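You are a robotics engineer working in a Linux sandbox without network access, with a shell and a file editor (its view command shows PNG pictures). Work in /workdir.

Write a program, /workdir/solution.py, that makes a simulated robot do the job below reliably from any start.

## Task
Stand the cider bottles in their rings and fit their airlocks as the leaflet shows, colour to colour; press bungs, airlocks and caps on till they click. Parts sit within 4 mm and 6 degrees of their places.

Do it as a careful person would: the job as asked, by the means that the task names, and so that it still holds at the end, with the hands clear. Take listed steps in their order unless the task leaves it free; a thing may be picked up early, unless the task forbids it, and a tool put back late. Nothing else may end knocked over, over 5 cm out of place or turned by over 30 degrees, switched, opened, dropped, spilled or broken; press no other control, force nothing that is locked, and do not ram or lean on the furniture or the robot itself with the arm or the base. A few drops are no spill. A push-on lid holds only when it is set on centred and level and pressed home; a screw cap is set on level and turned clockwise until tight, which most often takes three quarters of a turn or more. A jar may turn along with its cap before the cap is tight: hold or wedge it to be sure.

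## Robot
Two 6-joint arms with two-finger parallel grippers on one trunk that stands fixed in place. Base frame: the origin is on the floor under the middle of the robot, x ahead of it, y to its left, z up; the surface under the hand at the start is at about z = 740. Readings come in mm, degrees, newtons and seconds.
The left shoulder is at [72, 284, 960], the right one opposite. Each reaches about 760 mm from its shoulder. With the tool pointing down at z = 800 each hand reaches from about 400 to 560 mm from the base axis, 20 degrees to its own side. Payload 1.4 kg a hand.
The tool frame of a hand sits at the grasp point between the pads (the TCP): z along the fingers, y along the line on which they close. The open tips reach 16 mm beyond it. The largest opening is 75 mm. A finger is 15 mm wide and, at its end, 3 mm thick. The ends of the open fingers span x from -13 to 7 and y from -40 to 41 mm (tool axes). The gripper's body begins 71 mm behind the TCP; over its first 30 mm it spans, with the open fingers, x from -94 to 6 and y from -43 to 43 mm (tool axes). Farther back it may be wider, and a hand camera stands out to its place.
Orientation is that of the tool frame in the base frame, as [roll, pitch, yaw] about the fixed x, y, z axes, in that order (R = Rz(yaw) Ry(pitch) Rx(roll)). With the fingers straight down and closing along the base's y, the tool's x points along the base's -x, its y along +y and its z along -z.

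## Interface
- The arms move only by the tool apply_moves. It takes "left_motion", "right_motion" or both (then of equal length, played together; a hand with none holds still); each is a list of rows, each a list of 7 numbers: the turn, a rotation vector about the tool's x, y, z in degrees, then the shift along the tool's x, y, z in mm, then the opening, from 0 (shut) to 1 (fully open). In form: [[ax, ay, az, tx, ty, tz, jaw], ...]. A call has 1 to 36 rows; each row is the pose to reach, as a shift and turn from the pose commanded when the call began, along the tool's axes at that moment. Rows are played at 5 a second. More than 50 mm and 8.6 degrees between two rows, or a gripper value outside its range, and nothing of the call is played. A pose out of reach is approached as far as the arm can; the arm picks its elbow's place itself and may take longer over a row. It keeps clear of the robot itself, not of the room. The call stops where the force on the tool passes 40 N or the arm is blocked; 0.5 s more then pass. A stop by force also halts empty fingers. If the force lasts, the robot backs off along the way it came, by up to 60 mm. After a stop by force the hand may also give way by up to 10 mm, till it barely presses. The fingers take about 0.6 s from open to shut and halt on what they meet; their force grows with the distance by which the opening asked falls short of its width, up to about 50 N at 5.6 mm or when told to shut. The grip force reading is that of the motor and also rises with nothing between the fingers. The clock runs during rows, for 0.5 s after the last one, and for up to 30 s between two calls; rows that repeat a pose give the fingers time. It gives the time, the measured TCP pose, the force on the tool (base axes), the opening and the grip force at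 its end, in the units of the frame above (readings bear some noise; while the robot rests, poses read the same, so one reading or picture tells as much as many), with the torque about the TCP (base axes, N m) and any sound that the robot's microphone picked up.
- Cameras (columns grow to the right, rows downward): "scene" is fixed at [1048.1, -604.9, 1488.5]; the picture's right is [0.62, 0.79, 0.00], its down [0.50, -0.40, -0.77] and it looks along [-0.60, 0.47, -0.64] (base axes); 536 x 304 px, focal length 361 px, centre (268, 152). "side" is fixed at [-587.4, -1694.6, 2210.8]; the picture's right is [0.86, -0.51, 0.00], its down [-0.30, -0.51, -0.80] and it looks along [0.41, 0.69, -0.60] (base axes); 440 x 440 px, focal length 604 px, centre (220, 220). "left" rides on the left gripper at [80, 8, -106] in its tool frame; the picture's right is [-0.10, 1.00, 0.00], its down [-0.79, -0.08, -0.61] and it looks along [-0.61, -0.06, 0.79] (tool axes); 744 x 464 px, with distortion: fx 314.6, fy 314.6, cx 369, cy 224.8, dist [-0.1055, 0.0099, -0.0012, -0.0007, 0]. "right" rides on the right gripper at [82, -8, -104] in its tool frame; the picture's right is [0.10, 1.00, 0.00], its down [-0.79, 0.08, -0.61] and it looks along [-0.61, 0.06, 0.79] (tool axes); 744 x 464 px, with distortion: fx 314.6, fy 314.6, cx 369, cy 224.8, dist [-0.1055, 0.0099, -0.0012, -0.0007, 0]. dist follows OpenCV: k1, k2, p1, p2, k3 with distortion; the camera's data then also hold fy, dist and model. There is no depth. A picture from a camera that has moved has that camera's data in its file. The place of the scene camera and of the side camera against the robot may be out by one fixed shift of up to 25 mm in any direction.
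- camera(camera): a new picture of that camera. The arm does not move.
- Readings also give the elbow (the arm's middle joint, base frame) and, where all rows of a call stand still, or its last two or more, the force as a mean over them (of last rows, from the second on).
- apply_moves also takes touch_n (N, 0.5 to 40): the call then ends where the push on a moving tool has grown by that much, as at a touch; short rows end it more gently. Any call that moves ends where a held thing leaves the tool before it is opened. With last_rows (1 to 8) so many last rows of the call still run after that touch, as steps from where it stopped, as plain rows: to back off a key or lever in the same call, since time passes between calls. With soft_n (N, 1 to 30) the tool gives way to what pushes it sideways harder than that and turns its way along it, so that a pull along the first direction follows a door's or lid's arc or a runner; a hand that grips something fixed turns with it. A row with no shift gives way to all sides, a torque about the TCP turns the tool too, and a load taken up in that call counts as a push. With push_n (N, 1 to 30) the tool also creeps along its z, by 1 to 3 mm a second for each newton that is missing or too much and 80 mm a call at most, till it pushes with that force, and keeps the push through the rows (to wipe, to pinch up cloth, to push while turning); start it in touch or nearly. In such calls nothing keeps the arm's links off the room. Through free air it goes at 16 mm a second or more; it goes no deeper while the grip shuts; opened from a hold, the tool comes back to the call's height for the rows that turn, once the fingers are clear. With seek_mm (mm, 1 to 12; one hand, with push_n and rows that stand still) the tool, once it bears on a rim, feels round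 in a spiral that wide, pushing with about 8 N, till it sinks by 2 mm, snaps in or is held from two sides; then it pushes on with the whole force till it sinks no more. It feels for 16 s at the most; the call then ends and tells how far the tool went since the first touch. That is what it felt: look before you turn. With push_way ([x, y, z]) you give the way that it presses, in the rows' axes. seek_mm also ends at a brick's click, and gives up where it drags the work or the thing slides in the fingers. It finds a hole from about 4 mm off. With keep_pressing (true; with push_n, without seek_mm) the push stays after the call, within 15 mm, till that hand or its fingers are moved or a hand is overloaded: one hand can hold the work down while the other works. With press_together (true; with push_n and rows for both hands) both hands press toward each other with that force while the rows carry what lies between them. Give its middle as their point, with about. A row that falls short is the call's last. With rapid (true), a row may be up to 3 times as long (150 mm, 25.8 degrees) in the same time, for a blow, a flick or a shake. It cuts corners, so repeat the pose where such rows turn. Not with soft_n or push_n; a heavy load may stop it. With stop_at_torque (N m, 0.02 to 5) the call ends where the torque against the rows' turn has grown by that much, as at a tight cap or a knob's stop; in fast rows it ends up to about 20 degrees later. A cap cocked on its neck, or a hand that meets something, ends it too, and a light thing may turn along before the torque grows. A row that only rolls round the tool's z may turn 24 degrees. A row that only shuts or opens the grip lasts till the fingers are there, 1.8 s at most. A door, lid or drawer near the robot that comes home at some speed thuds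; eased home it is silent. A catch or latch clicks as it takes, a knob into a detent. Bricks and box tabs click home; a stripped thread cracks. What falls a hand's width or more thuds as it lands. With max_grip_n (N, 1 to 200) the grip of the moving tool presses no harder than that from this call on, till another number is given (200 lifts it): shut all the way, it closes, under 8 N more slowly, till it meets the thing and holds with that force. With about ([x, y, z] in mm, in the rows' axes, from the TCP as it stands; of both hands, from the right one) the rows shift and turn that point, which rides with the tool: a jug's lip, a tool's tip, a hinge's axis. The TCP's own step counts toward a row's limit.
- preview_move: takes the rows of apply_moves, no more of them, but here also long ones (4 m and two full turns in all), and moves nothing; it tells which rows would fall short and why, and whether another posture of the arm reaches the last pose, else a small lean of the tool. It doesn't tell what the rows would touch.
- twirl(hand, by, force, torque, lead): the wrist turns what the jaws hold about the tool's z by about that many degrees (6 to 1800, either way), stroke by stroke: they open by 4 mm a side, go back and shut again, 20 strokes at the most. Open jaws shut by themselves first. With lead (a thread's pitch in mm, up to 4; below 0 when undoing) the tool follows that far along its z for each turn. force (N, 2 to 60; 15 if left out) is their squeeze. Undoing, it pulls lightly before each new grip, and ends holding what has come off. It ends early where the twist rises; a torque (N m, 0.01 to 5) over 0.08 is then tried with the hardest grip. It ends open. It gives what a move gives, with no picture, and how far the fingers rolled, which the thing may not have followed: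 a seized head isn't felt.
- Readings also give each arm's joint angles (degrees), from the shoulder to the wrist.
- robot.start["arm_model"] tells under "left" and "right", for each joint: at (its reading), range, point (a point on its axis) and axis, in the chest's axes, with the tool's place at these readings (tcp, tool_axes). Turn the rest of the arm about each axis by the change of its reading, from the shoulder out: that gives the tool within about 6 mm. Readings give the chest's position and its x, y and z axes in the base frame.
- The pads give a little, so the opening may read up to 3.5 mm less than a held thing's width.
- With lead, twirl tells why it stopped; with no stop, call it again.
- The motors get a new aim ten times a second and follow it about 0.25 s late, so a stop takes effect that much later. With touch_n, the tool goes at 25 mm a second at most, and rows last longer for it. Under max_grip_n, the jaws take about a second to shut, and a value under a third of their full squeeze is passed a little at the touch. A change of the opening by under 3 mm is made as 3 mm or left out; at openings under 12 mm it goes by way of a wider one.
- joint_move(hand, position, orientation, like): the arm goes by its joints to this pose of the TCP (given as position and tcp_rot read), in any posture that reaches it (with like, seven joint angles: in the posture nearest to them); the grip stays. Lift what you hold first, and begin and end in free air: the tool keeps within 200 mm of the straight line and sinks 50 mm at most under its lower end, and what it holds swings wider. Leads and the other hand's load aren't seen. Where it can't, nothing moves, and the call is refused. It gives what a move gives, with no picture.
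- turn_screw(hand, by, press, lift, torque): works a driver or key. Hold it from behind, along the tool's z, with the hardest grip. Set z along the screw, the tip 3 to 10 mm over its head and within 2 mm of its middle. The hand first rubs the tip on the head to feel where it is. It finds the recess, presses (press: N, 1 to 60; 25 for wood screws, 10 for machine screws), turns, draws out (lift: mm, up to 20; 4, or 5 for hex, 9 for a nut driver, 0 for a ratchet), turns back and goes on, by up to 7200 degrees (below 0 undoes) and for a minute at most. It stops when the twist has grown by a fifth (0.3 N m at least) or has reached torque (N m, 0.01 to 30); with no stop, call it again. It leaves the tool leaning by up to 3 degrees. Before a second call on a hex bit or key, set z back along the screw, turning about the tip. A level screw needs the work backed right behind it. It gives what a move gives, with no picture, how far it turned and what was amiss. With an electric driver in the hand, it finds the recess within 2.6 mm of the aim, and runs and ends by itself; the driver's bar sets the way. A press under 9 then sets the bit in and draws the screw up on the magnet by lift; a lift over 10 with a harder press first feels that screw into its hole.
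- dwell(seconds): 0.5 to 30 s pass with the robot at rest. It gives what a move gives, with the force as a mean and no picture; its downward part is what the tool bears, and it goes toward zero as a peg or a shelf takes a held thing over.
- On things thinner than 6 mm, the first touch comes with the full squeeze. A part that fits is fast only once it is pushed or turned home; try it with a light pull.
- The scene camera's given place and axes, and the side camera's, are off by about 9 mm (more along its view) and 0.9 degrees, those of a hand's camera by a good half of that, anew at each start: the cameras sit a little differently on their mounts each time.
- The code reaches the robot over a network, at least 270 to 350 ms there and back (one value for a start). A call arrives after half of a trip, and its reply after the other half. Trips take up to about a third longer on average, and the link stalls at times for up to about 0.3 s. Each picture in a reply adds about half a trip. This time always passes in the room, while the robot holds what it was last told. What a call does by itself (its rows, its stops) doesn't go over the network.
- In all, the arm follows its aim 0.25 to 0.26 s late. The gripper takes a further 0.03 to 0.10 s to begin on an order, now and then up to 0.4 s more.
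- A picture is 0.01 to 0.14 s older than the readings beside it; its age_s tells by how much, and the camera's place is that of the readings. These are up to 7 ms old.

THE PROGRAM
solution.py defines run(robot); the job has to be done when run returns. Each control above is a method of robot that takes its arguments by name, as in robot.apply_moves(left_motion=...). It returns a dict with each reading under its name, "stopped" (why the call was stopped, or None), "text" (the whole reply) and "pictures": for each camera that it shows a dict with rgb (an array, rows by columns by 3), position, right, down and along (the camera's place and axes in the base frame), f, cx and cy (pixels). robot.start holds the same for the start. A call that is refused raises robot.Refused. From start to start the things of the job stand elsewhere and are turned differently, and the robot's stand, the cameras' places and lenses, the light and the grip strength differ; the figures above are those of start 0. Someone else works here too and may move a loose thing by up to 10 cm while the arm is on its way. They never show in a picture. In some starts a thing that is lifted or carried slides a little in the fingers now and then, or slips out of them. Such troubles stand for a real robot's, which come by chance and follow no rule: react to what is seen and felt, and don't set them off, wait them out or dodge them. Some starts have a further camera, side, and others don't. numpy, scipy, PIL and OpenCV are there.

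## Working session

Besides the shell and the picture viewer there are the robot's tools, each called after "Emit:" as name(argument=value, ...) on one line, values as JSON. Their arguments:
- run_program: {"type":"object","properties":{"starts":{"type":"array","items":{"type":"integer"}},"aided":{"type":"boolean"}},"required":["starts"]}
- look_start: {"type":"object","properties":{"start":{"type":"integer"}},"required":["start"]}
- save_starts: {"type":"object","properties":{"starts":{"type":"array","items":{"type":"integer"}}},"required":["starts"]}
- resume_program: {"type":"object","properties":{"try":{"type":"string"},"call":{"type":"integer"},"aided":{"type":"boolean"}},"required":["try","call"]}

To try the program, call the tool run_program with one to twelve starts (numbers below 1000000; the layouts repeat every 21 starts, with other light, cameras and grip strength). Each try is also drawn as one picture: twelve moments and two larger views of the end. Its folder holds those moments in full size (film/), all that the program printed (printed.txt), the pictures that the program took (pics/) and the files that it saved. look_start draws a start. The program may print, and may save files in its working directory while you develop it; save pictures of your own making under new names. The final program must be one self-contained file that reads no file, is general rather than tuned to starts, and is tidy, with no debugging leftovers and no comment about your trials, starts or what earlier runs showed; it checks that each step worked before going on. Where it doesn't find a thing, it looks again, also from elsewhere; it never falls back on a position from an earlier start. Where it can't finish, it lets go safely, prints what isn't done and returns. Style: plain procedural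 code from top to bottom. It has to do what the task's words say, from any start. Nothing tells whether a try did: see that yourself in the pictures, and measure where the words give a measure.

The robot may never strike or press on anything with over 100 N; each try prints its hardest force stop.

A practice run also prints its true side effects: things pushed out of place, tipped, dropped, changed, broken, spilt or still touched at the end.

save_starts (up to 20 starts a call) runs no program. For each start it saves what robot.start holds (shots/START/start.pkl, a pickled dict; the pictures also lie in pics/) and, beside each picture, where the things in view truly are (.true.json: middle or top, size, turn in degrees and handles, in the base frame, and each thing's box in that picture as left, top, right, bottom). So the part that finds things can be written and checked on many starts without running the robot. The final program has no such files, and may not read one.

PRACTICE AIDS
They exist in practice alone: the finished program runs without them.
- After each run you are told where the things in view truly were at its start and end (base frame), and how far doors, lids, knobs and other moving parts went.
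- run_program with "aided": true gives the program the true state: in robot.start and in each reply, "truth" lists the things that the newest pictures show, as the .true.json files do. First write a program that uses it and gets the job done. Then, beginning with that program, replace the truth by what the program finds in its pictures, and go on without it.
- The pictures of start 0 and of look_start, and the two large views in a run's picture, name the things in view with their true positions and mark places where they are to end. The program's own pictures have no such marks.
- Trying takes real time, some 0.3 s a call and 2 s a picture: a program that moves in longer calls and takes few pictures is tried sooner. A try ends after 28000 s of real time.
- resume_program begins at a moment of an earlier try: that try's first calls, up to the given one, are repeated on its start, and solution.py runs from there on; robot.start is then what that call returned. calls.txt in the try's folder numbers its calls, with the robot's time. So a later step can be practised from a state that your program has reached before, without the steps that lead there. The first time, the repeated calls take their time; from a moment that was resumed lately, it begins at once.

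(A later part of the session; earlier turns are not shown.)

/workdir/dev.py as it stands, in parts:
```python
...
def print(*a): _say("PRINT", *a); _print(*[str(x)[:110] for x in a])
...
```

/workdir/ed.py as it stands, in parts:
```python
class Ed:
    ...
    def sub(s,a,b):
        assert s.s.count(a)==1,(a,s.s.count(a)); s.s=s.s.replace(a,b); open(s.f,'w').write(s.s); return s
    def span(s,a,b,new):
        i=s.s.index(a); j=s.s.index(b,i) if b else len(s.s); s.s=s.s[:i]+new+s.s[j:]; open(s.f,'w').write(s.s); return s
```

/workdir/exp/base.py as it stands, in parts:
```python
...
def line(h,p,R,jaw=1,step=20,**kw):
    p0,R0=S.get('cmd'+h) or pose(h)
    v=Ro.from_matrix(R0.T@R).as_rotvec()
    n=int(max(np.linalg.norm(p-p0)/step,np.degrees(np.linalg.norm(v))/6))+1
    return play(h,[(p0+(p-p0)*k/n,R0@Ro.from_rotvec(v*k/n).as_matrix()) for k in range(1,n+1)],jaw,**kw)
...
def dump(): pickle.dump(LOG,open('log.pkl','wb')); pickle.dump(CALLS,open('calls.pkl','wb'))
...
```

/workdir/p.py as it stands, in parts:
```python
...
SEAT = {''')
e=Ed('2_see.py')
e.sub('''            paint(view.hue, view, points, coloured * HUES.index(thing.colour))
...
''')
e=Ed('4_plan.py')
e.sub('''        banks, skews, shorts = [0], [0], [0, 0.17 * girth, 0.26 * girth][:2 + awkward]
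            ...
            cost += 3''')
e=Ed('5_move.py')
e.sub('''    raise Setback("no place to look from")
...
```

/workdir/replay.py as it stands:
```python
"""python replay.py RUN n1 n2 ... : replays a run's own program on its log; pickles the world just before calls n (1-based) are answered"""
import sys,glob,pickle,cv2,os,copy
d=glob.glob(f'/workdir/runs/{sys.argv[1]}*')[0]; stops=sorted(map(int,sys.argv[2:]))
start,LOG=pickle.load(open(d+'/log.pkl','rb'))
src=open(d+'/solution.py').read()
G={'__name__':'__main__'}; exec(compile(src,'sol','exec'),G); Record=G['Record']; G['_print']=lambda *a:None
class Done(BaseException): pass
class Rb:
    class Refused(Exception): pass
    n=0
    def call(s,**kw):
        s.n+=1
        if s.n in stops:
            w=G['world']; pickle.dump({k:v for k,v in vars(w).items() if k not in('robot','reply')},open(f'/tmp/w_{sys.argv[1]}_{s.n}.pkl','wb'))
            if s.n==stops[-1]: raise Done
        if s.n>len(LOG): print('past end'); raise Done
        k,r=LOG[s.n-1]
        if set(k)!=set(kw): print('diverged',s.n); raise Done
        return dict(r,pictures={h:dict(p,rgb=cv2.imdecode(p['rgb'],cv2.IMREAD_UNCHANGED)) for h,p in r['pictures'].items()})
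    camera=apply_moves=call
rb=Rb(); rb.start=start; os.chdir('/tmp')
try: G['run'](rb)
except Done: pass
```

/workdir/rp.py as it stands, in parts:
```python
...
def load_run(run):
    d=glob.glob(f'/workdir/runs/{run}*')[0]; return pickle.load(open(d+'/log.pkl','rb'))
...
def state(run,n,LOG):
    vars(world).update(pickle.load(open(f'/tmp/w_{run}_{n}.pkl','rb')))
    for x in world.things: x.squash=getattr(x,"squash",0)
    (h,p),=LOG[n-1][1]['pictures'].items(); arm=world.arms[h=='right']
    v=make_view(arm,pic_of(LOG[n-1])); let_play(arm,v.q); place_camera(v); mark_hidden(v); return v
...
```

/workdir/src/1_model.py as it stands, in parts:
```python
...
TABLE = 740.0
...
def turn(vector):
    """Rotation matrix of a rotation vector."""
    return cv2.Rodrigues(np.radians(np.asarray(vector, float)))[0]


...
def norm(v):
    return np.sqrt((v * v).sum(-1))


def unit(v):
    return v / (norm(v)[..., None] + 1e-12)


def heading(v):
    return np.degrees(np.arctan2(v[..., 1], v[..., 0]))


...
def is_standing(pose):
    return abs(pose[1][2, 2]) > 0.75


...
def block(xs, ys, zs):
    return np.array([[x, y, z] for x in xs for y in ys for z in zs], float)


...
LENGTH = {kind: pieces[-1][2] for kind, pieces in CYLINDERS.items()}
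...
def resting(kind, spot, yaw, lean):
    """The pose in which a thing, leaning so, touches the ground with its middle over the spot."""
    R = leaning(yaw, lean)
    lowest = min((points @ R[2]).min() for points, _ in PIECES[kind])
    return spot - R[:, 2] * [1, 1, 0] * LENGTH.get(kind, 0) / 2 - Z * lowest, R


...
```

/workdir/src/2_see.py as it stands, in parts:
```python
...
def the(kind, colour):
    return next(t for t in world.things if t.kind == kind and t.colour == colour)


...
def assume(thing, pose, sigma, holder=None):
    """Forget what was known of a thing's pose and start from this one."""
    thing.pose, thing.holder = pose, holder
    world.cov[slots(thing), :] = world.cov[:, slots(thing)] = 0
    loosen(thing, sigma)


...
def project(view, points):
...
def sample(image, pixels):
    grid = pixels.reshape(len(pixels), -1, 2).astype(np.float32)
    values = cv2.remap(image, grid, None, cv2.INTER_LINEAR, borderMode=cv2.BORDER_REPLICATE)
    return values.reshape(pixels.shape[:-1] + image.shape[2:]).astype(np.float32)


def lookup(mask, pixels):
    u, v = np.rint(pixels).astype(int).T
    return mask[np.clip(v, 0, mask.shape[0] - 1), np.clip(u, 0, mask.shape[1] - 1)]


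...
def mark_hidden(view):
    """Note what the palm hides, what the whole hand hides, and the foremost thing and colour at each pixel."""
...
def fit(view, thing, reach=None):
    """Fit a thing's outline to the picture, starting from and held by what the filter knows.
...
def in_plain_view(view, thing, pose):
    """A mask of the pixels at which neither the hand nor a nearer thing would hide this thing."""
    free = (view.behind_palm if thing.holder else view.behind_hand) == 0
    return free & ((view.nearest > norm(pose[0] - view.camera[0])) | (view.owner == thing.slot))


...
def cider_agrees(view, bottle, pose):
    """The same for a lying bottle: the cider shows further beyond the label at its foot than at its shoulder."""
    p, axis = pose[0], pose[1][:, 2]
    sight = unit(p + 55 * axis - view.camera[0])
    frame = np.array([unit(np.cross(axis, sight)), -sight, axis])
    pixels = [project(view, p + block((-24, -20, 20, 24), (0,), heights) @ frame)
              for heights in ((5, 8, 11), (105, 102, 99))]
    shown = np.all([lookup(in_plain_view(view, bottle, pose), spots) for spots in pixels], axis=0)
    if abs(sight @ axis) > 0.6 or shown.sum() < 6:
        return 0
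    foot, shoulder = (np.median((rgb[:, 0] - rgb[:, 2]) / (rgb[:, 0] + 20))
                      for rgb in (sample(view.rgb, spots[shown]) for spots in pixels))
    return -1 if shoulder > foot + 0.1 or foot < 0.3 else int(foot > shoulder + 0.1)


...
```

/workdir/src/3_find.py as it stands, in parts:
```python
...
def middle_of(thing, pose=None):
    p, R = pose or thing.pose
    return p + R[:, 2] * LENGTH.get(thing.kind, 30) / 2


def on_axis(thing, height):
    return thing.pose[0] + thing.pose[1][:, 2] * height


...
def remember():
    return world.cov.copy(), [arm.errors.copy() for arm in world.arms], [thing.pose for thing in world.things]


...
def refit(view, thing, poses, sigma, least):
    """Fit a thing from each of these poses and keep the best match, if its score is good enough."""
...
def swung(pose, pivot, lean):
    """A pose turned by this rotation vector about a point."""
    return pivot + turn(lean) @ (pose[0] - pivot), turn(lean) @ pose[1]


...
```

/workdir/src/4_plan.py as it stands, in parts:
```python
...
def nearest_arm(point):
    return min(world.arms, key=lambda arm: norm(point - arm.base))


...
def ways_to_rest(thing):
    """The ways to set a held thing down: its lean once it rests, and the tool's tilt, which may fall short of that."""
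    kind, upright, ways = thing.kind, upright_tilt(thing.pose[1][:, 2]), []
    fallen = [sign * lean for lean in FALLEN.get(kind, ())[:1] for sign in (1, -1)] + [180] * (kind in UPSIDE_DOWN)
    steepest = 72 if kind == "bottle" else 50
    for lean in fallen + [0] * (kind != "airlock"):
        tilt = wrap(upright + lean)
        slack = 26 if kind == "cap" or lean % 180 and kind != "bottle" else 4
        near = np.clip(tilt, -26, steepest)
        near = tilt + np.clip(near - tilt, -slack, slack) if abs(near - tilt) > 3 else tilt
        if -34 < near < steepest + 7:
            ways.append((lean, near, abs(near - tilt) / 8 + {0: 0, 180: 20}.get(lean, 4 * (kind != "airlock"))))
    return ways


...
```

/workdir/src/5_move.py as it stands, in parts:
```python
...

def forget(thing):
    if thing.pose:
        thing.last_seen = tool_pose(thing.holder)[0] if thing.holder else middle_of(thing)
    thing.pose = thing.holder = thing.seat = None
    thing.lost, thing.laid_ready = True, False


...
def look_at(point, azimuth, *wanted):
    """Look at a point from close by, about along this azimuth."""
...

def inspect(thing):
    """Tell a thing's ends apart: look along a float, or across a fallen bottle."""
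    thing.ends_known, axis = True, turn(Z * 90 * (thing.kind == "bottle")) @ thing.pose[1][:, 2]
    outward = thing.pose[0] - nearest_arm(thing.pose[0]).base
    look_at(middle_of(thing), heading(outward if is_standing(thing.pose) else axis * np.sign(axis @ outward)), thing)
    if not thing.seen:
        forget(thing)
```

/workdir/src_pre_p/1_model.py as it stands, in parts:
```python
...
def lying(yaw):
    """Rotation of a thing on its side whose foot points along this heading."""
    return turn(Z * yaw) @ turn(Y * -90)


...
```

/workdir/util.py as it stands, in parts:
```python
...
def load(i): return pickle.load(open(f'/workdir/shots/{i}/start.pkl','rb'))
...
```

```bash
cd /workdir; for s in 232 235; do echo == $s; grep -v settle runs/029_start$s/trace.txt | awk '$1>30' | cut -c1-190 | sed -n '1,200p' | grep -v "locate [a-z]*-. [0-9]" | head -50; done
```

```text
== 232
 37   75.4 pick bot-r  [ -5.  28.   0.   0. 132.  34.   0.]
 40   97.6    look bot-r[0.89 n77 s1.6] est[386.6 270.1 812.9] t0 err[3.6 0.1 0.9] t0
 42  100.6    look bot-r[0.89 n76 s1.5] est[386.7 270.4 813. ] t1 err[3.7 0.4 1. ] t0
 45  106.0    set_jaws w33.8 f34.2
 47  108.2    look bot-r[0.86 n62 s2.4] est[386.6 270.4 846.4] t1 err[3.6 0.4 1.4] t0
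 52  122.0    set_jaws w74.5 f0.0
 53  124.5 search bot-r 
 57  132.4 inspect bot-r 
 59  135.5    locate bot-r None  true[[450.0, 373.0, 773.0]]
 59  135.5    look bot-r UNSEEN[0.29 n23 s1.5] est[420.3 366.6 772.8] t88 err[-29.7  -6.4  -0.2] t90
 59  135.5 search bot-r 
 63  146.6 pick bot-r  [11. 32.  0.  0. 62. 66.  0.]
 65  151.9    look bot-r[0.89 n58 s3.0] est[420.9 367.3 772.7] t88 err[-29.1  -5.7  -0.3] t90
 67  154.7    look bot-r[0.95 n54 s2.0] est[420.6 367.2 772.9] t89 err[-29.4  -5.8  -0.1] t90
 70  160.0    set_jaws w65.5 f34.1
 71  162.2 put_down left  
 72  162.2    look bot-r[0.94 n47 s1.1] est[420.6 367.2 805.7] t89 err[-28.4  -4.8   0.7] t91
 75  173.7    locate cap-g None  true[[285.0, -328.0, 747.0]]
 75  173.7    look bot-r[0.96 n43 s0.7] est[403.8 366.  799. ] t90 err[ 1.8 31.   0. ] t90
 80  181.4    set_jaws w74.9 f0.1
 81  183.2 pick bot-r  [ 91. -20.   0.   0.  62.  66.   0.]
 84  194.7    look bot-r[0.73 n69 s1.9] est[412.  331.5 772.6] t87 err[ 3.  -3.5  0.6] t90
 84  194.7 PRINT red bottle: it has moved
 84  194.7 recover 
 84  194.7 pick bot-r  [271. -20.   0.   0.  62.  66.   0.]
 87  207.3    look bot-r[0.79 n77 s2.3] est[412.5 332.  772.4] t86 err[ 3.5 -3.   0.4] t90
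 89  210.2    look bot-r[0.66 n64 s2.4] est[411.7 331.4 768.2] t90 err[ 2.7 -3.6 -3.8] t90
 93  216.4    set_jaws w63.7 f35.0
 94  218.7 put_down left 
 95  218.7    find_slid 0.79  est[411.8 333.3 804.9] t91 err[ 3.8 -0.7 -0.1] t90
 95  218.7    look bot-r[0.79 n75 s2.8] est[411.8 333.3 804.9] t91 err[ 3.8 -0.7 -0.1] t90
 99  236.1    look bot-r[0.75 n72 s1.1] est[403.5 363.4 835.1] t1 err[3.5 0.4 0.1] t1
104  243.9    set_jaws w74.5 f0.0
105  245.5 pick bot-r  [ 11.  32.   0.   0. 132.  34.   0.]
108  252.1    look bot-r[0.97 n85 s3.5] est[405.6 364.8 812.9] t1 err[ 3.6 -0.2  0.9] t0
110  254.9    look bot-r[1.00 n78 s1.7] est[405.4 364.9 813.2] t1 err[ 3.4 -0.1  1.2] t0
113  260.4    set_jaws w33.5 f35.6
114  262.6 insert left rin-r 
115  262.6    look bot-r[1.00 n65 s2.1] est[404.5 364.7 846.1] t0 err[ 3.5 -0.3  0.1] t0
118  268.7    look bot-r[0.98 n52 s1.0] est[471.6 205.6 866.9] t1 err[ 2.6 -0.4 -0.1] t0 | rin-r UNSEEN[none]
120  271.2    look bot-r[1.00 n65 s1.4] est[500.2 198.6 867.4] t0 err[ 3.2 -0.4  0.4] t0 | rin-r UNSEEN[none]
123  275.9    dip True [-0.6 -0.1 -4.2]
125  278.1    look bot-r[0.97 n36 s1.0] est[502.1 199.4 832.5] t1 err[ 3.1 -0.6 -0.5] t0 | rin-r UNSEEN[none]
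125  278.1    sink True
127  281.8    set_jaws w53.6 f0.0
129  283.4    locate air-r None  true[[452.0, -200.0, 757.0]]
129  283.4    look bot-r[0.92 n61 s2.4] est[501.  199.8 833.2] t1 err[ 2.  -0.2  1.2] t0
== 235
 37   78.2    locate bot-g None  true[[-4.0, 742.0, 812.0]]
 37   78.2    locate bot-b None  true[[74.0, 649.0, 812.0]]
 51  132.1    locate bot-g None  true[[-4.0, 742.0, 812.0]]
 51  132.1    locate bot-b None  true[[74.0, 649.0, 812.0]]
 66  168.6 pick bot-g  [107.  28.   0.   0. 132.  34.   0.]
 69  179.5    look bot-g[0.99 n86 s2.4] est[  4.2 744.5 812.8] t1 err[8.2 2.5 0.8] t0
 71  182.3    look bot-g[0.97 n84 s1.2] est[  3.8 744.9 812.8] t1 err[7.8 2.9 0.8] t0
 74  187.7    set_jaws w33.4 f37.3
 76  190.0    look bot-g[0.97 n71 s1.4] est[  4.2 745.6 844.8] t0 err[8.2 4.6 1.8] t1
 81  204.4    set_jaws w75.0 f0.1
 82  206.8 search bot-g 
 86  214.6 inspect bot-g 
 88  217.8    look bot-g[0.82 n74 s3.4] est[-93.8 672.4 772.1] t92 err[ 5.2  6.4 -0.9] t90
 88  217.8 pick bot-g  [111.  32.   0.   0.  62.  66.   0.]
 91  225.8    look bot-g[0.87 n54 s2.3] est[-92.5 672.1 772. ] t91 err[ 6.5  6.1 -1. ] t90
 93  228.5    look bot-g[0.85 n44 s2.2] est[-92.1 671.9 772.1] t91 err[ 6.9  5.9 -0.9] t90
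 96  233.7    set_jaws w65.4 f33.1
 97  236.0 put_down left  
 98  236.0    look bot-g[0.93 n39 s1.1] est[-91.6 671.3 805.3] t92 err[6.4 6.3 0.3] t91
101  241.1    look bot-g[0.90 n37 s0.8] est[-83.4 618.1 796.7] t91 err[ 5.6  5.1 -0.3] t90
107  249.8    set_jaws w75.0 f0.0
108  251.5 pick bot-g  [114. -20.   0.   0.  62.  66.   0.]
111  257.2    look bot-g[0.86 n83 s2.8] est[-89.8 621.9 772.2] t93 err[7.2 7.9 0.2] t90
113  260.1    look bot-g[0.83 n80 s1.1] est[-90.1 622.2 771.8] t93 err[ 6.9  8.2 -0.2] t90
117  266.5    set_jaws w63.8 f33.6
118  268.8 put_down left 
119  268.8    find_slid 0.74  est[-92.6 624.4 802.1] t92 err[7.4 9.4 0.1] t90
119  268.8    look bot-g[0.74 n70 s1.0] est[-92.6 624.4 802.1] t92 err[7.4 9.4 0.1] t90
121  271.9    look bot-g[0.73 n70 s0.3] est[-85.1 621.3 795.3] t90 err[6.9 8.3 0.3] t87
125  278.7    set_jaws w74.8 f0.1
126  280.6 pick bot-g  [114. -20.   0.   0.  62.  66.   0.]
128  282.4    look bot-g[0.87 n84 s2.1] est[-85.  620.6 772.6] t93 err[ 7.   8.6 -0.4] t90
130  285.0    look bot-g[0.84 n81 s0.6] est[-84.8 621.1 772.4] t93 err[ 7.2  9.1 -0.6] t90
133  290.9    set_jaws w63.7 f33.8
134  293.2 put_down left 
135  293.2    find_slid None  est[-87.5 623.7 807.1] t91 err[6.5 9.7 3.1] t90
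135  293.2    look bot-g[0.68 n65 s3.3] est[-87.5 623.7 807.1] t91 err[6.5 9.7 3.1] t90
137  296.1    find_slid 0.79  est[-85.4 621.5 793.6] t91 err[ 7.6  9.5 -0.4] t89
137  296.1    look bot-g[0.79 n76 s1.5] est[-85.4 621.5 793.6] t91 err[ 7.6  9.5 -0.4] t89
141  302.8    set_jaws w74.6 f0.1
142  304.6 pick bot-g  [114. -20.   0.   0.  62.  66.   0.]
144  306.6    look bot-g[0.82 n79 s2.2] est[-83.7 621.4 772.5] t93 err[ 6.3  8.4 -0.5] t90
146  309.5    look bot-g[0.78 n75 s0.8] est[-83.4 622.1 772.3] t93 err[ 6.6  9.1 -0.7] t90
150  315.9    set_jaws w64.2 f33.6
151  318.2 put_down left 
152  318.2    find_slid 0.75  est[-85.1 624.8 806.5] t92 err[6.9 9.8 0.5] t90
152  318.2    look bot-g[0.75 n71 s1.1] est[-85.1 624.8 806.5] t92 err[6.9 9.8 0.5] t90
154  321.1    look bot-g[0.74 n71 s0.4] est[-83.9 622.7 796.6] t90 err[ 7.1  8.7 -0.4] t88
158  327.9    set_jaws w75.0 f0.0
159  329.5 pick bot-g  [114. -20.   0.   0.  62.  66.   0.]
```

View /workdir/runs/029_start235/film.png

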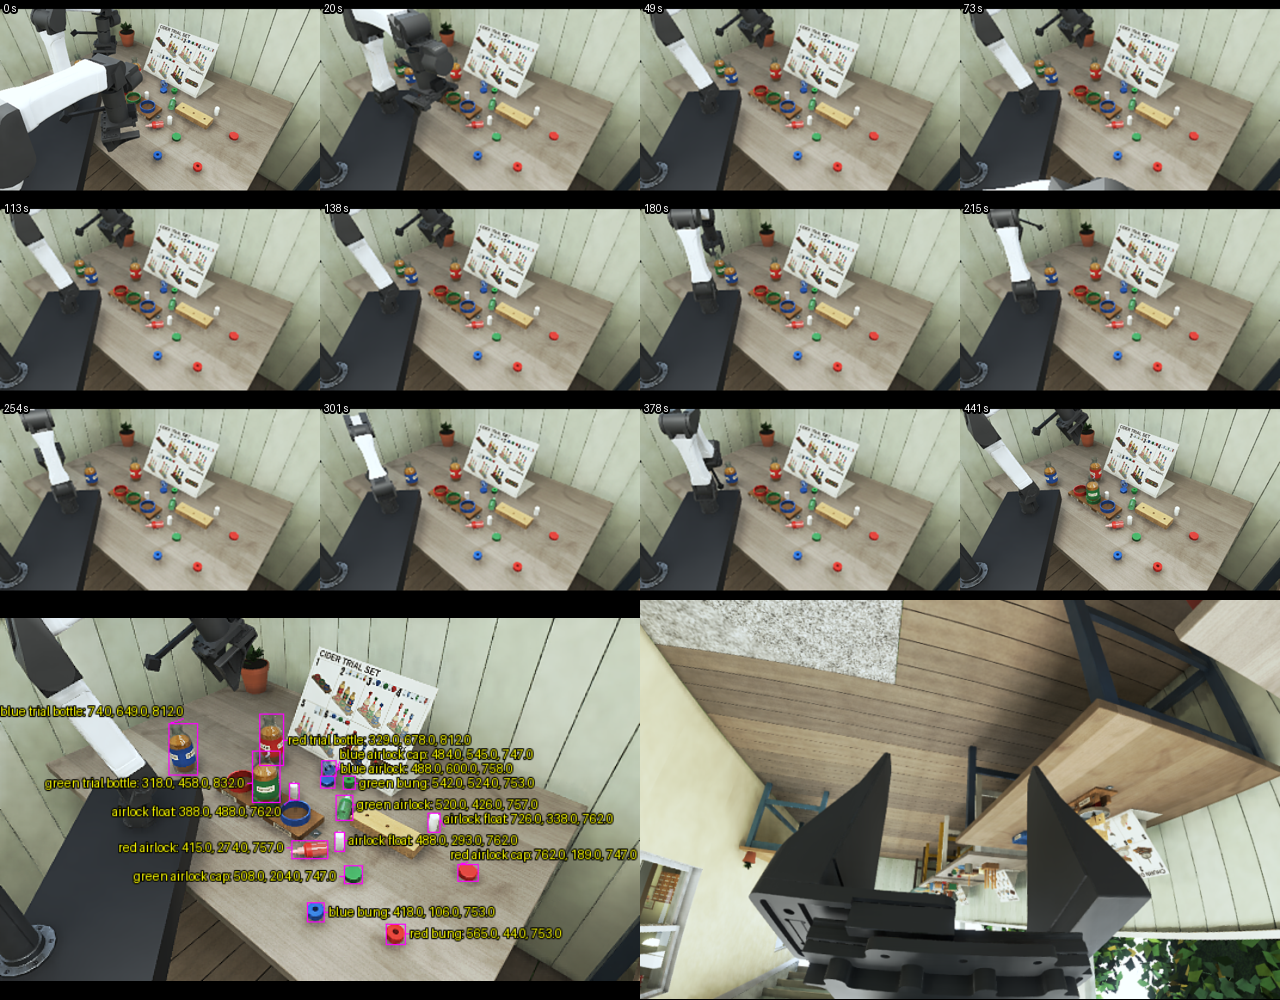

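```bash
cd /workdir && grep -v settle runs/029_start235/trace.txt | awk '$1>158' | cut -c1-150 | grep -E "pick|put_down|PRINT|insert"; for s in 240 245; do echo == $s; grep -v settle runs/029_start$s/trace.txt | awk '$1>45' | cut -c1-150 | grep -E "pick|put_down|PRINT|insert|inspect|search|bot-.*t90" | head -24; done; cat rp.py; python rp.py 029_start232 55 57 59 61 63 65
```

```text
159  329.5 pick bot-g  [114. -20.   0.   0.  62.  66.   0.]
167  341.6 put_down left 
175  353.3 pick bot-g  [114. -20.   0.   0.  62.  66.   0.]
183  365.8 put_down left 
194  390.2 pick bot-g  [114.  32.   0.   0. 132.  34.   0.]
202  406.9 insert left rin-g 
== 240
 53  126.7 search bot-g 
 57  134.0    locate bot-g 0.84  est[502.9 343.  772. ] t92 err[ 0.9  1.  -1. ] t90
 57  134.0 pick bot-g  [ 5. 12.  0.  0. 62. 66.  0.]
 59  139.1    look bot-g[0.90 n74 s2.8] est[502.3 343.  772.1] t92 err[ 0.3  1.  -0.9] t90
 61  142.0    look bot-g[0.90 n71 s2.3] est[501.9 342.5 772. ] t92 err[-0.1  0.5 -1. ] t90
 66  150.9 put_down left  
 67  150.9    look bot-g[0.88 n67 s1.1] est[503.2 344.  803.3] t92 err[ 1.2  1.  -0.7] t90
 76  167.3 pick bot-g  [ 18. -20.   0.   0.  62.  66.   0.]
 79  172.8    look bot-g[0.79 n76 s3.7] est[396.1 292.  771.5] t94 err[ 1.1 -0.  -0.5] t90
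 81  175.8    look bot-g[0.71 n68 s1.9] est[396.7 291.9 770.5] t93 err[ 1.7 -0.1 -1.5] t90
 86  184.8 put_down left 
 90  191.8    look bot-g[0.77 n73 s1.3] est[420.9 335.7 800.1] t90 err[ 1.9  1.7 -2.9] t87
 96  202.2 pick bot-g  [ 45. -20.   0.   0.  62.  66.   0.]
 98  204.4    look bot-g[0.76 n72 s2.4] est[423.2 333.1 772.1] t94 err[ 1.2  0.1 -0.9] t90
100  207.3    look bot-g[0.75 n71 s1.4] est[423.4 333.4 771.2] t93 err[ 1.4  0.4 -1.8] t90
104  215.3 put_down left 
107  218.4    look bot-g[0.75 n71 s1.0] est[421.2 335.7 798.6] t90 err[ 1.2  0.7 -2.4] t88
113  228.4 pick bot-g  [ 45. -20.   0.   0.  62.  66.   0.]
115  230.8    look bot-g[0.80 n77 s2.7] est[421.1 332.9 771.8] t93 err[ 1.1  0.9 -1.2] t90
117  233.9    look bot-g[0.74 n71 s1.4] est[421.4 333.2 770.9] t93 err[ 1.4  1.2 -2.1] t90
121  241.8 put_down left 
122  241.8    look bot-g[0.70 n67 s2.6] est[424.1 336.4 804.5] t90 err[2.1 2.4 0.5] t90
133  266.9 pick bot-g  [  9.  32.   0.   0. 132.  34.   0.]
143  286.6 insert left rin-g 
== 245
 51  127.5 pick bot-r  [ 39.  28.   0.   0. 132.  34.   0.]
 65  160.7 search bot-r 
 69  168.7    locate bot-r 0.89  est[340.4 541.3 773.2] t88 err[-26.6 -19.7   0.2] t90
 69  168.7 inspect bot-r 
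 71  171.8    locate bot-r 0.71  est[367.7 562.  772.7] t90 err[ 0.7  1.  -0.3] t90
 71  171.8    look bot-r[0.71 n64 s0.7] est[367.7 562.  772.7] t90 err[ 0.7  1.  -0.3] t90
 71  171.8 pick bot-r  [ 38. -20.   0.   0.  62.  66.   0.]
 74  180.5    look bot-r[0.76 n74 s2.8] est[369.8 564.7 772.3] t90 err[ 2.8  3.7 -0.7] t90
 76  183.5    look bot-r[0.77 n74 s3.2] est[369.8 565.6 771.8] t90 err[ 2.8  4.6 -1.2] t90
 83  195.3 put_down left 
 96  222.4 pick bot-r  [ 43.  36.   0.   0. 132.  34.   0.]
 99  227.8 PRINT red bottle: it has moved
 99  227.8 pick bot-r  [ 42.  36.   0.   0. 132.  34.   0.]
108  243.0 insert left rin-r 
from off import *
import off
def load_run(run):
    d=glob.glob(f'/workdir/runs/{run}*')[0]; return pickle.load(open(d+'/log.pkl','rb'))
def pic_of(entry):
    (k,p),=entry[1]['pictures'].items(); return dict(p,rgb=cv2.imdecode(p['rgb'],cv2.IMREAD_UNCHANGED))
def state(run,n,LOG):
    vars(world).update(pickle.load(open(f'/tmp/w_{run}_{n}.pkl','rb')))
    for x in world.things: x.squash=getattr(x,"squash",0)
    (h,p),=LOG[n-1][1]['pictures'].items(); arm=world.arms[h=='right']
    v=make_view(arm,pic_of(LOG[n-1])); let_play(arm,v.q); place_camera(v); mark_hidden(v); return v
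if __name__=='__main__':
    start,LOG=load_run(sys.argv[1]); n=list(map(int,sys.argv[2:]))
    util.sheet([pic_of(LOG[k-1])['rgb'] for k in n],'view/a.png',2,n)
```

View /workdir/view/a.png

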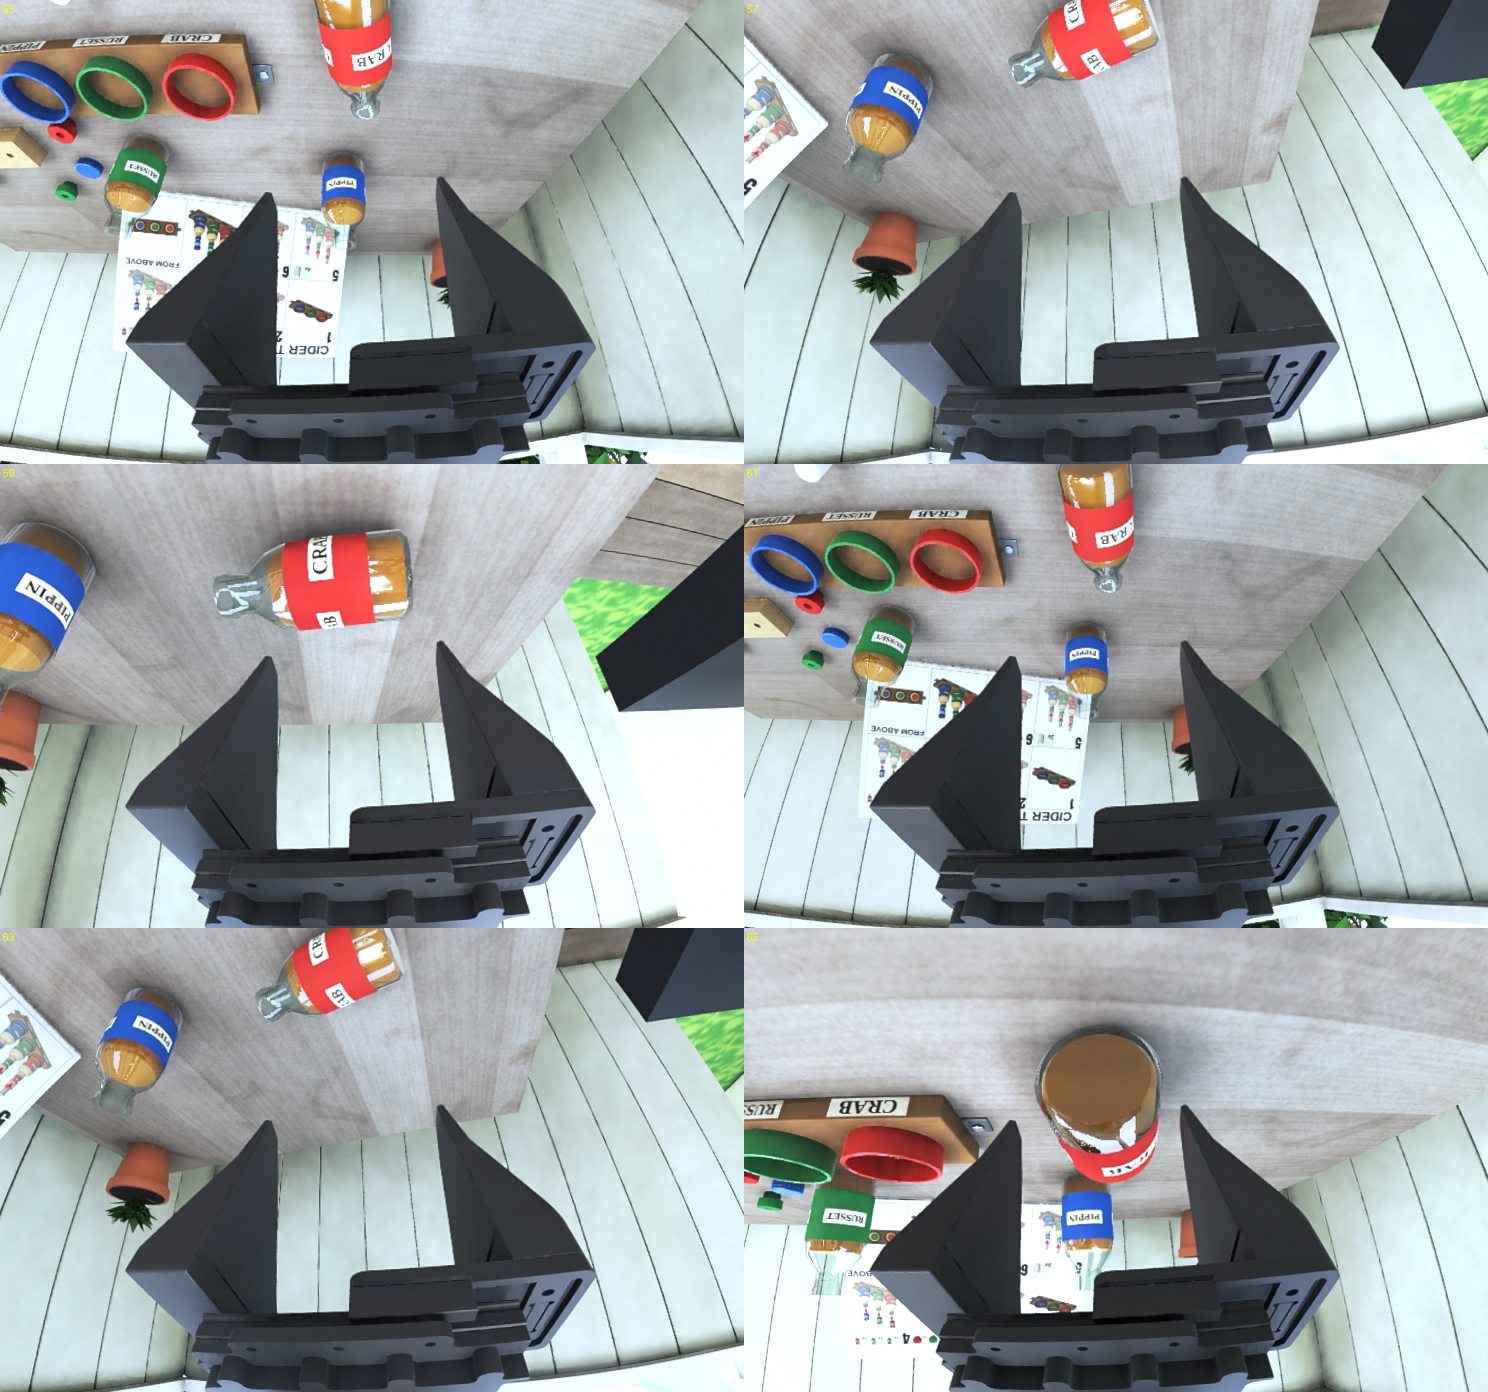

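```bash
cd /workdir && cat > t42.py <<'EOF'
from rp import *
import subprocess
out=[]
for run,col in (("029_start232","red"),("029_start235","green"),("029_start240","green"),("029_start245","red"),("028_start214",None)):
    start,LOG=load_run(run); ns=[]
    for n,(k,r) in enumerate(LOG,1):
        if 'camera' in k:
            for t in r.get('truth') or []:
                if t['name'].endswith('bottle') and t['tilt']>80 and t['centre'][2]<776: ns.append((n,t['name'].split()[0],np.array(t['centre'],float)))
    ns=ns[:14]
    if not all(glob.glob(f'/tmp/w_{run}_{n}.pkl') for n,_,_ in ns): subprocess.run(['python','replay.py',run]+[str(n) for n,_,_ in ns])
    for n,c,centre in ns:
        v=state(run,n,LOG); b=the('bottle',c)
        if b.holder: continue
        b.pose=None; mark_hidden(v); best=None; mem=remember()
        for yaw in range(0,360,15):
            assume(b,resting('bottle',np.r_[centre[:2],TABLE],yaw,90),[6,6,.8,2.5,2.5,12]); m=fit(v,b,25)
            if m and norm(middle_of(b,m.pose)-centre)<14 and (not best or m.score*m.line.share>best.score*best.line.share): best=m
        if best and best.score>.6: out.append((run,n,c,v,best.pose,best.score,b))
pickle.dump(out,open('/tmp/lying.pkl','wb')); print(len(out))
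EOF
time python t42.py
```

```text
43
real	2m36.742s
user	2m32.968s
sys	0m2.787s
```

```bash
cd /workdir && cat > t43.py <<'EOF'
from rp import *
D=pickle.load(open('/tmp/lying.pkl','rb'))
def orange(rgb): return (rgb[...,0]-rgb[...,2])/(rgb[...,0]+20)
for run,n,c,v,pose,score,b in D:
    p,axis=pose[0],pose[1][:,2]; sight=unit(p+55*axis-v.camera[0])
    if abs(sight@axis)>.75: continue
    frame=np.array([unit(np.cross(axis,sight)),-sight,axis]); free=in_plain_view(v,b,pose)
    rev=(p+110*axis,pose[1]@turn(X*180))
    s=''
    for hs in ((4,7,10,13),):
      for xs in ((-26,-23,-20,-17,17,20,23,26),np.arange(-27,28,3.)):
        px=[project(v,p+block(xs,(0,),h)@frame) for h in (np.array(hs),110-np.array(hs))]
        sh=np.all([lookup(free,q) for q in px],axis=0)
        if sh.sum()<6: s+=' hid'; continue
        o=[orange(sample(v.rgb,q[sh])) for q in px]
        s+=' | %d '%sh.sum()+' '.join('%.2f/%.2f'%(np.percentile(o[0],k),np.percentile(o[1],k)) for k in (50,80))
    print(run[-3:],n,c[0],'%.2f cos%.2f'%(score,sight@axis),cider_agrees(v,b,pose),cider_agrees(v,b,rev),s)
EOF
python t43.py
```

```text
232 55 r 0.86 cos0.53 0 0  hid hid
232 57 r 0.89 cos0.27 -1 -1  | 16 0.19/0.22 0.41/0.34 | 47 0.32/0.21 0.45/0.45
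232 59 r 0.74 cos0.16 1 -1  | 32 0.46/0.09 0.57/0.37 | 76 0.55/0.20 0.60/0.46
232 61 r 0.92 cos0.56 -1 1  | 16 0.43/0.64 0.49/0.65 | 42 0.39/0.64 0.48/0.65
232 63 r 0.84 cos0.29 -1 0  | 16 0.21/0.25 0.39/0.37 | 56 0.32/0.40 0.49/0.50
232 84 r 0.77 cos-0.24 1 -1  | 32 0.45/-0.03 0.50/-0.01 | 76 0.44/-0.03 0.54/-0.01
232 87 r 0.80 cos0.21 0 0  | 32 0.44/0.38 0.49/0.46 | 76 0.07/0.44 0.45/0.58
232 89 r 0.78 cos0.14 1 -1  | 32 0.46/0.33 0.51/0.52 | 76 0.04/0.49 0.46/0.63
235 84 g 0.85 cos0.56 0 0  hid hid
235 86 g 0.93 cos0.22 1 -1  | 16 0.57/0.36 0.64/0.52 | 39 0.46/0.24 0.61/0.48
235 88 g 0.81 cos-0.04 1 -1  | 32 0.51/0.11 0.65/0.34 | 76 0.49/0.10 0.61/0.31
235 111 g 0.86 cos0.27 0 0  | 32 0.52/0.41 0.56/0.48 | 76 0.53/0.35 0.61/0.50
235 113 g 0.87 cos0.28 1 -1  | 32 0.53/0.23 0.57/0.31 | 76 0.54/-0.10 0.61/0.36
235 128 g 0.87 cos0.26 0 0  | 32 0.53/0.41 0.57/0.47 | 76 0.54/0.37 0.60/0.50
235 130 g 0.90 cos0.27 1 -1  | 32 0.53/0.20 0.57/0.32 | 76 0.55/-0.07 0.61/0.37
235 144 g 0.78 cos0.27 0 0  | 32 0.53/0.41 0.56/0.49 | 76 0.54/0.36 0.61/0.52
235 146 g 0.81 cos0.27 1 -1  | 32 0.53/0.22 0.57/0.31 | 76 0.55/-0.07 0.61/0.34
235 161 g 0.88 cos0.26 0 0  | 32 0.53/0.41 0.56/0.48 | 76 0.54/0.35 0.60/0.51
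235 163 g 0.88 cos0.28 1 -1  | 32 0.53/0.21 0.57/0.30 | 76 0.55/-0.11 0.61/0.32
235 177 g 0.79 cos0.26 0 0  | 32 0.53/0.44 0.56/0.48 | 76 0.54/0.37 0.60/0.52
240 55 g 0.88 cos0.59 1 -1  | 28 0.54/-0.12 0.61/-0.10 | 70 0.50/-0.12 0.55/-0.08
240 57 g 0.85 cos0.39 0 0  | 16 0.42/0.37 0.54/0.46 | 55 0.45/0.25 0.56/0.42
240 59 g 0.89 cos0.70 0 0  | 32 0.52/-0.08 0.56/0.13 | 76 0.52/0.12 0.55/0.15
240 61 g 0.78 cos0.71 0 0  | 32 0.49/0.08 0.55/0.23 | 76 0.50/0.15 0.53/0.20
240 79 g 0.82 cos0.24 1 -1  | 32 0.65/0.51 0.73/0.56 | 76 0.67/0.50 0.71/0.60
240 81 g 0.74 cos0.28 1 -1  | 32 0.67/0.33 0.73/0.49 | 76 0.68/0.05 0.72/0.55
240 98 g 0.82 cos0.27 1 -1  | 32 0.66/0.45 0.72/0.52 | 76 0.67/0.43 0.70/0.57
240 100 g 0.82 cos0.28 1 -1  | 32 0.66/0.34 0.73/0.42 | 76 0.68/0.07 0.71/0.45
240 115 g 0.80 cos0.25 1 -1  | 32 0.66/0.47 0.72/0.52 | 76 0.67/0.43 0.71/0.55
240 117 g 0.75 cos0.27 1 -1  | 32 0.67/0.35 0.72/0.42 | 76 0.67/0.10 0.71/0.44
245 67 r 0.91 cos0.53 0 0  hid hid
245 69 r 0.90 cos0.16 1 -1  | 16 0.44/0.25 0.60/0.45 | 43 0.46/0.09 0.61/0.27
245 71 r 0.93 cos0.08 1 -1  | 32 0.57/0.12 0.66/0.37 | 76 0.56/0.11 0.65/0.46
245 74 r 0.84 cos0.27 0 0  | 32 0.51/0.54 0.66/0.61 | 76 0.59/0.56 0.65/0.70
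245 76 r 0.84 cos0.29 1 -1  | 32 0.53/0.49 0.67/0.63 | 76 0.60/0.63 0.66/0.68
214 110 g 0.96 cos-0.58 -1 1  | 32 -0.15/0.33 -0.05/0.47 | 76 -0.18/0.34 -0.13/0.53
214 112 g 0.85 cos-0.11 1 -1  | 32 0.57/0.23 0.60/0.27 | 76 0.50/0.19 0.60/0.25
214 114 g 0.98 cos-0.51 0 0  | 9 -0.15/0.38 0.25/0.52 | 10 -0.14/0.27 0.28/0.53
214 116 g 0.94 cos-0.42 1 -1  | 32 0.41/0.22 0.54/0.40 | 76 0.33/0.23 0.53/0.45
214 118 g 0.82 cos-0.29 1 -1  | 32 0.46/0.20 0.53/0.24 | 76 0.44/0.20 0.55/0.24
```

```bash
cd /workdir && cat ed.py && python - <<'EOF'
from ed import Ed
e=Ed('2_see.py')
e.sub("if abs(sight @ axis) > 0.6 or shown.sum() < 6:","if abs(sight @ axis) > 0.3 or not shown.all():")
e.sub("""    shown = np.all([lookup(in_plain_view(view, bottle, pose), spots) for spots in pixels], axis=0)
    if abs(sight @ axis) > 0.3 or not shown.all():
        return 0
    foot, shoulder = (np.median((rgb[:, 0] - rgb[:, 2]) / (rgb[:, 0] + 20))
                      for rgb in (sample(view.rgb, spots[shown]) for spots in pixels))
""","""    if abs(sight @ axis) > 0.3 or not lookup(in_plain_view(view, bottle, pose), np.vstack(pixels)).all():
        return 0
    red, _, blue = sample(view.rgb, np.array(pixels)).T
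    foot, shoulder = np.median((red - blue) / (red + 20), axis=0)
""")
e=Ed('5_move.py')
e.span('def inspect(thing):','        forget(thing)\n','''def inspect(thing):
    """Tell a thing's ends apart: look along a float, or across a fallen bottle."""
    thing.ends_known, axis = True, turn(Z * 90 * (thing.kind == "bottle")) @ thing.pose[1][:, 2]
    middle = on_axis(thing, 55 if thing.kind == "bottle" else LENGTH["float"] / 2)
    outward = middle - nearest_arm(middle).base
    view = look_at(middle, heading(outward if is_standing(thing.pose) else axis * np.sign(axis @ outward)), thing)
    reverse = swung(thing.pose, middle, 180 * thing.pose[1][:, 1])
    if not thing.seen and not refit(view, thing, [reverse], [4, 4, 0.8, 1, 1, 5 * (not is_standing(reverse))], 0.6):
        forget(thing)
''')
e=Ed('4_plan.py')
e.sub('''    steepest = 72 if kind == "bottle" else 50
''','''    steepest = 66 if kind == "bottle" else 50
''')
e.sub('''        slack = 26 if kind == "cap" or lean % 180 and kind != "bottle" else 4
''','''        slack = 10 if kind == "bottle" else 26 if kind == "cap" or lean % 180 else 4
''')
e.sub('''            ways.append((lean, near, abs(near - tilt) / 8 + {0: 0, 180: 20}.get(lean, 4 * (kind != "airlock"))))
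''','''            effort = 0 if lean == 0 or kind == "airlock" and lean != 180 else 20 if lean == 180 or kind == "bottle" else 4
            ways.append((lean, near, abs(near - tilt) / 8 + effort))
''')
EOF
grep -n "def inspect" -A12 src/5_move.py | tail -6; python t43.py | cut -c1-32 | awk '{printf "%s:%s(%s,%s) ",$1,$2,$6,$7}'
```

```text
class Ed:
    def __init__(s,f): s.f='/workdir/src/'+f; s.s=open(s.f).read()
    def sub(s,a,b):
        assert s.s.count(a)==1,(a,s.s.count(a)); s.s=s.s.replace(a,b); open(s.f,'w').write(s.s); return s
    def span(s,a,b,new):
        i=s.s.index(a); j=s.s.index(b,i) if b else len(s.s); s.s=s.s[:i]+new+s.s[j:]; open(s.f,'w').write(s.s); return s
251-    outward = middle - nearest_arm(middle).base
252-    view = look_at(middle, heading(outward if is_standing(thing.pose) else axis * np.sign(axis @ outward)), thing)
253-    reverse = swung(thing.pose, middle, 180 * thing.pose[1][:, 1])
254-    if not thing.seen and not refit(view, thing, [reverse], [4, 4, 0.8, 1, 1, 5 * (not is_standing(reverse))], 0.6):
255-        forget(thing)
256-        forget(thing)
232:55(0,0) 232:57(0,0) 232:59(1,-1) 232:61(0,0) 232:63(0,0) 232:84(1,-1) 232:87(0,0) 232:89(1,-1) 235:84(0,0) 235:86(0,0) 235:88(1,-1) 235:111(0,0) 235:113(1,-1) 235:128(0,0) 235:130(1,-1) 235:144(0,0) 235:146(1,-1) 235:161(0,0) 235:163(1,-1) 235:177(0,0) 240:55(0,0) 240:57(0,0) 240:59(0,0) 240:61(0,0) 240:79(1,-1) 240:81(1,-1) 240:98(1,-1) 240:100(1,-1) 240:115(1,-1) 240:117(1,-1) 245:67(0,0) 245:69(0,0) 245:71(1,-1) 245:74(0,0) 245:76(1,-1) 214:110(0,0) 214:112(1,-1) 214:114(0,0) 214:116(0,0) 214:118(1,-1) 
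```

```bash
cd /workdir && python - <<'EOF'
from ed import Ed
Ed('5_move.py').sub("        forget(thing)\n        forget(thing)\n","        forget(thing)\n")
Ed('4_plan.py').sub('''effort = 0 if lean == 0 or kind == "airlock" and lean != 180 else 20 if lean == 180 or kind == "bottle" else 4''','''effort = {0: 0, 180: 20}.get(lean, {"airlock": 0, "bottle": 20}.get(kind, 4))''')
EOF
bash mk.sh
```

```text
(no output)
```

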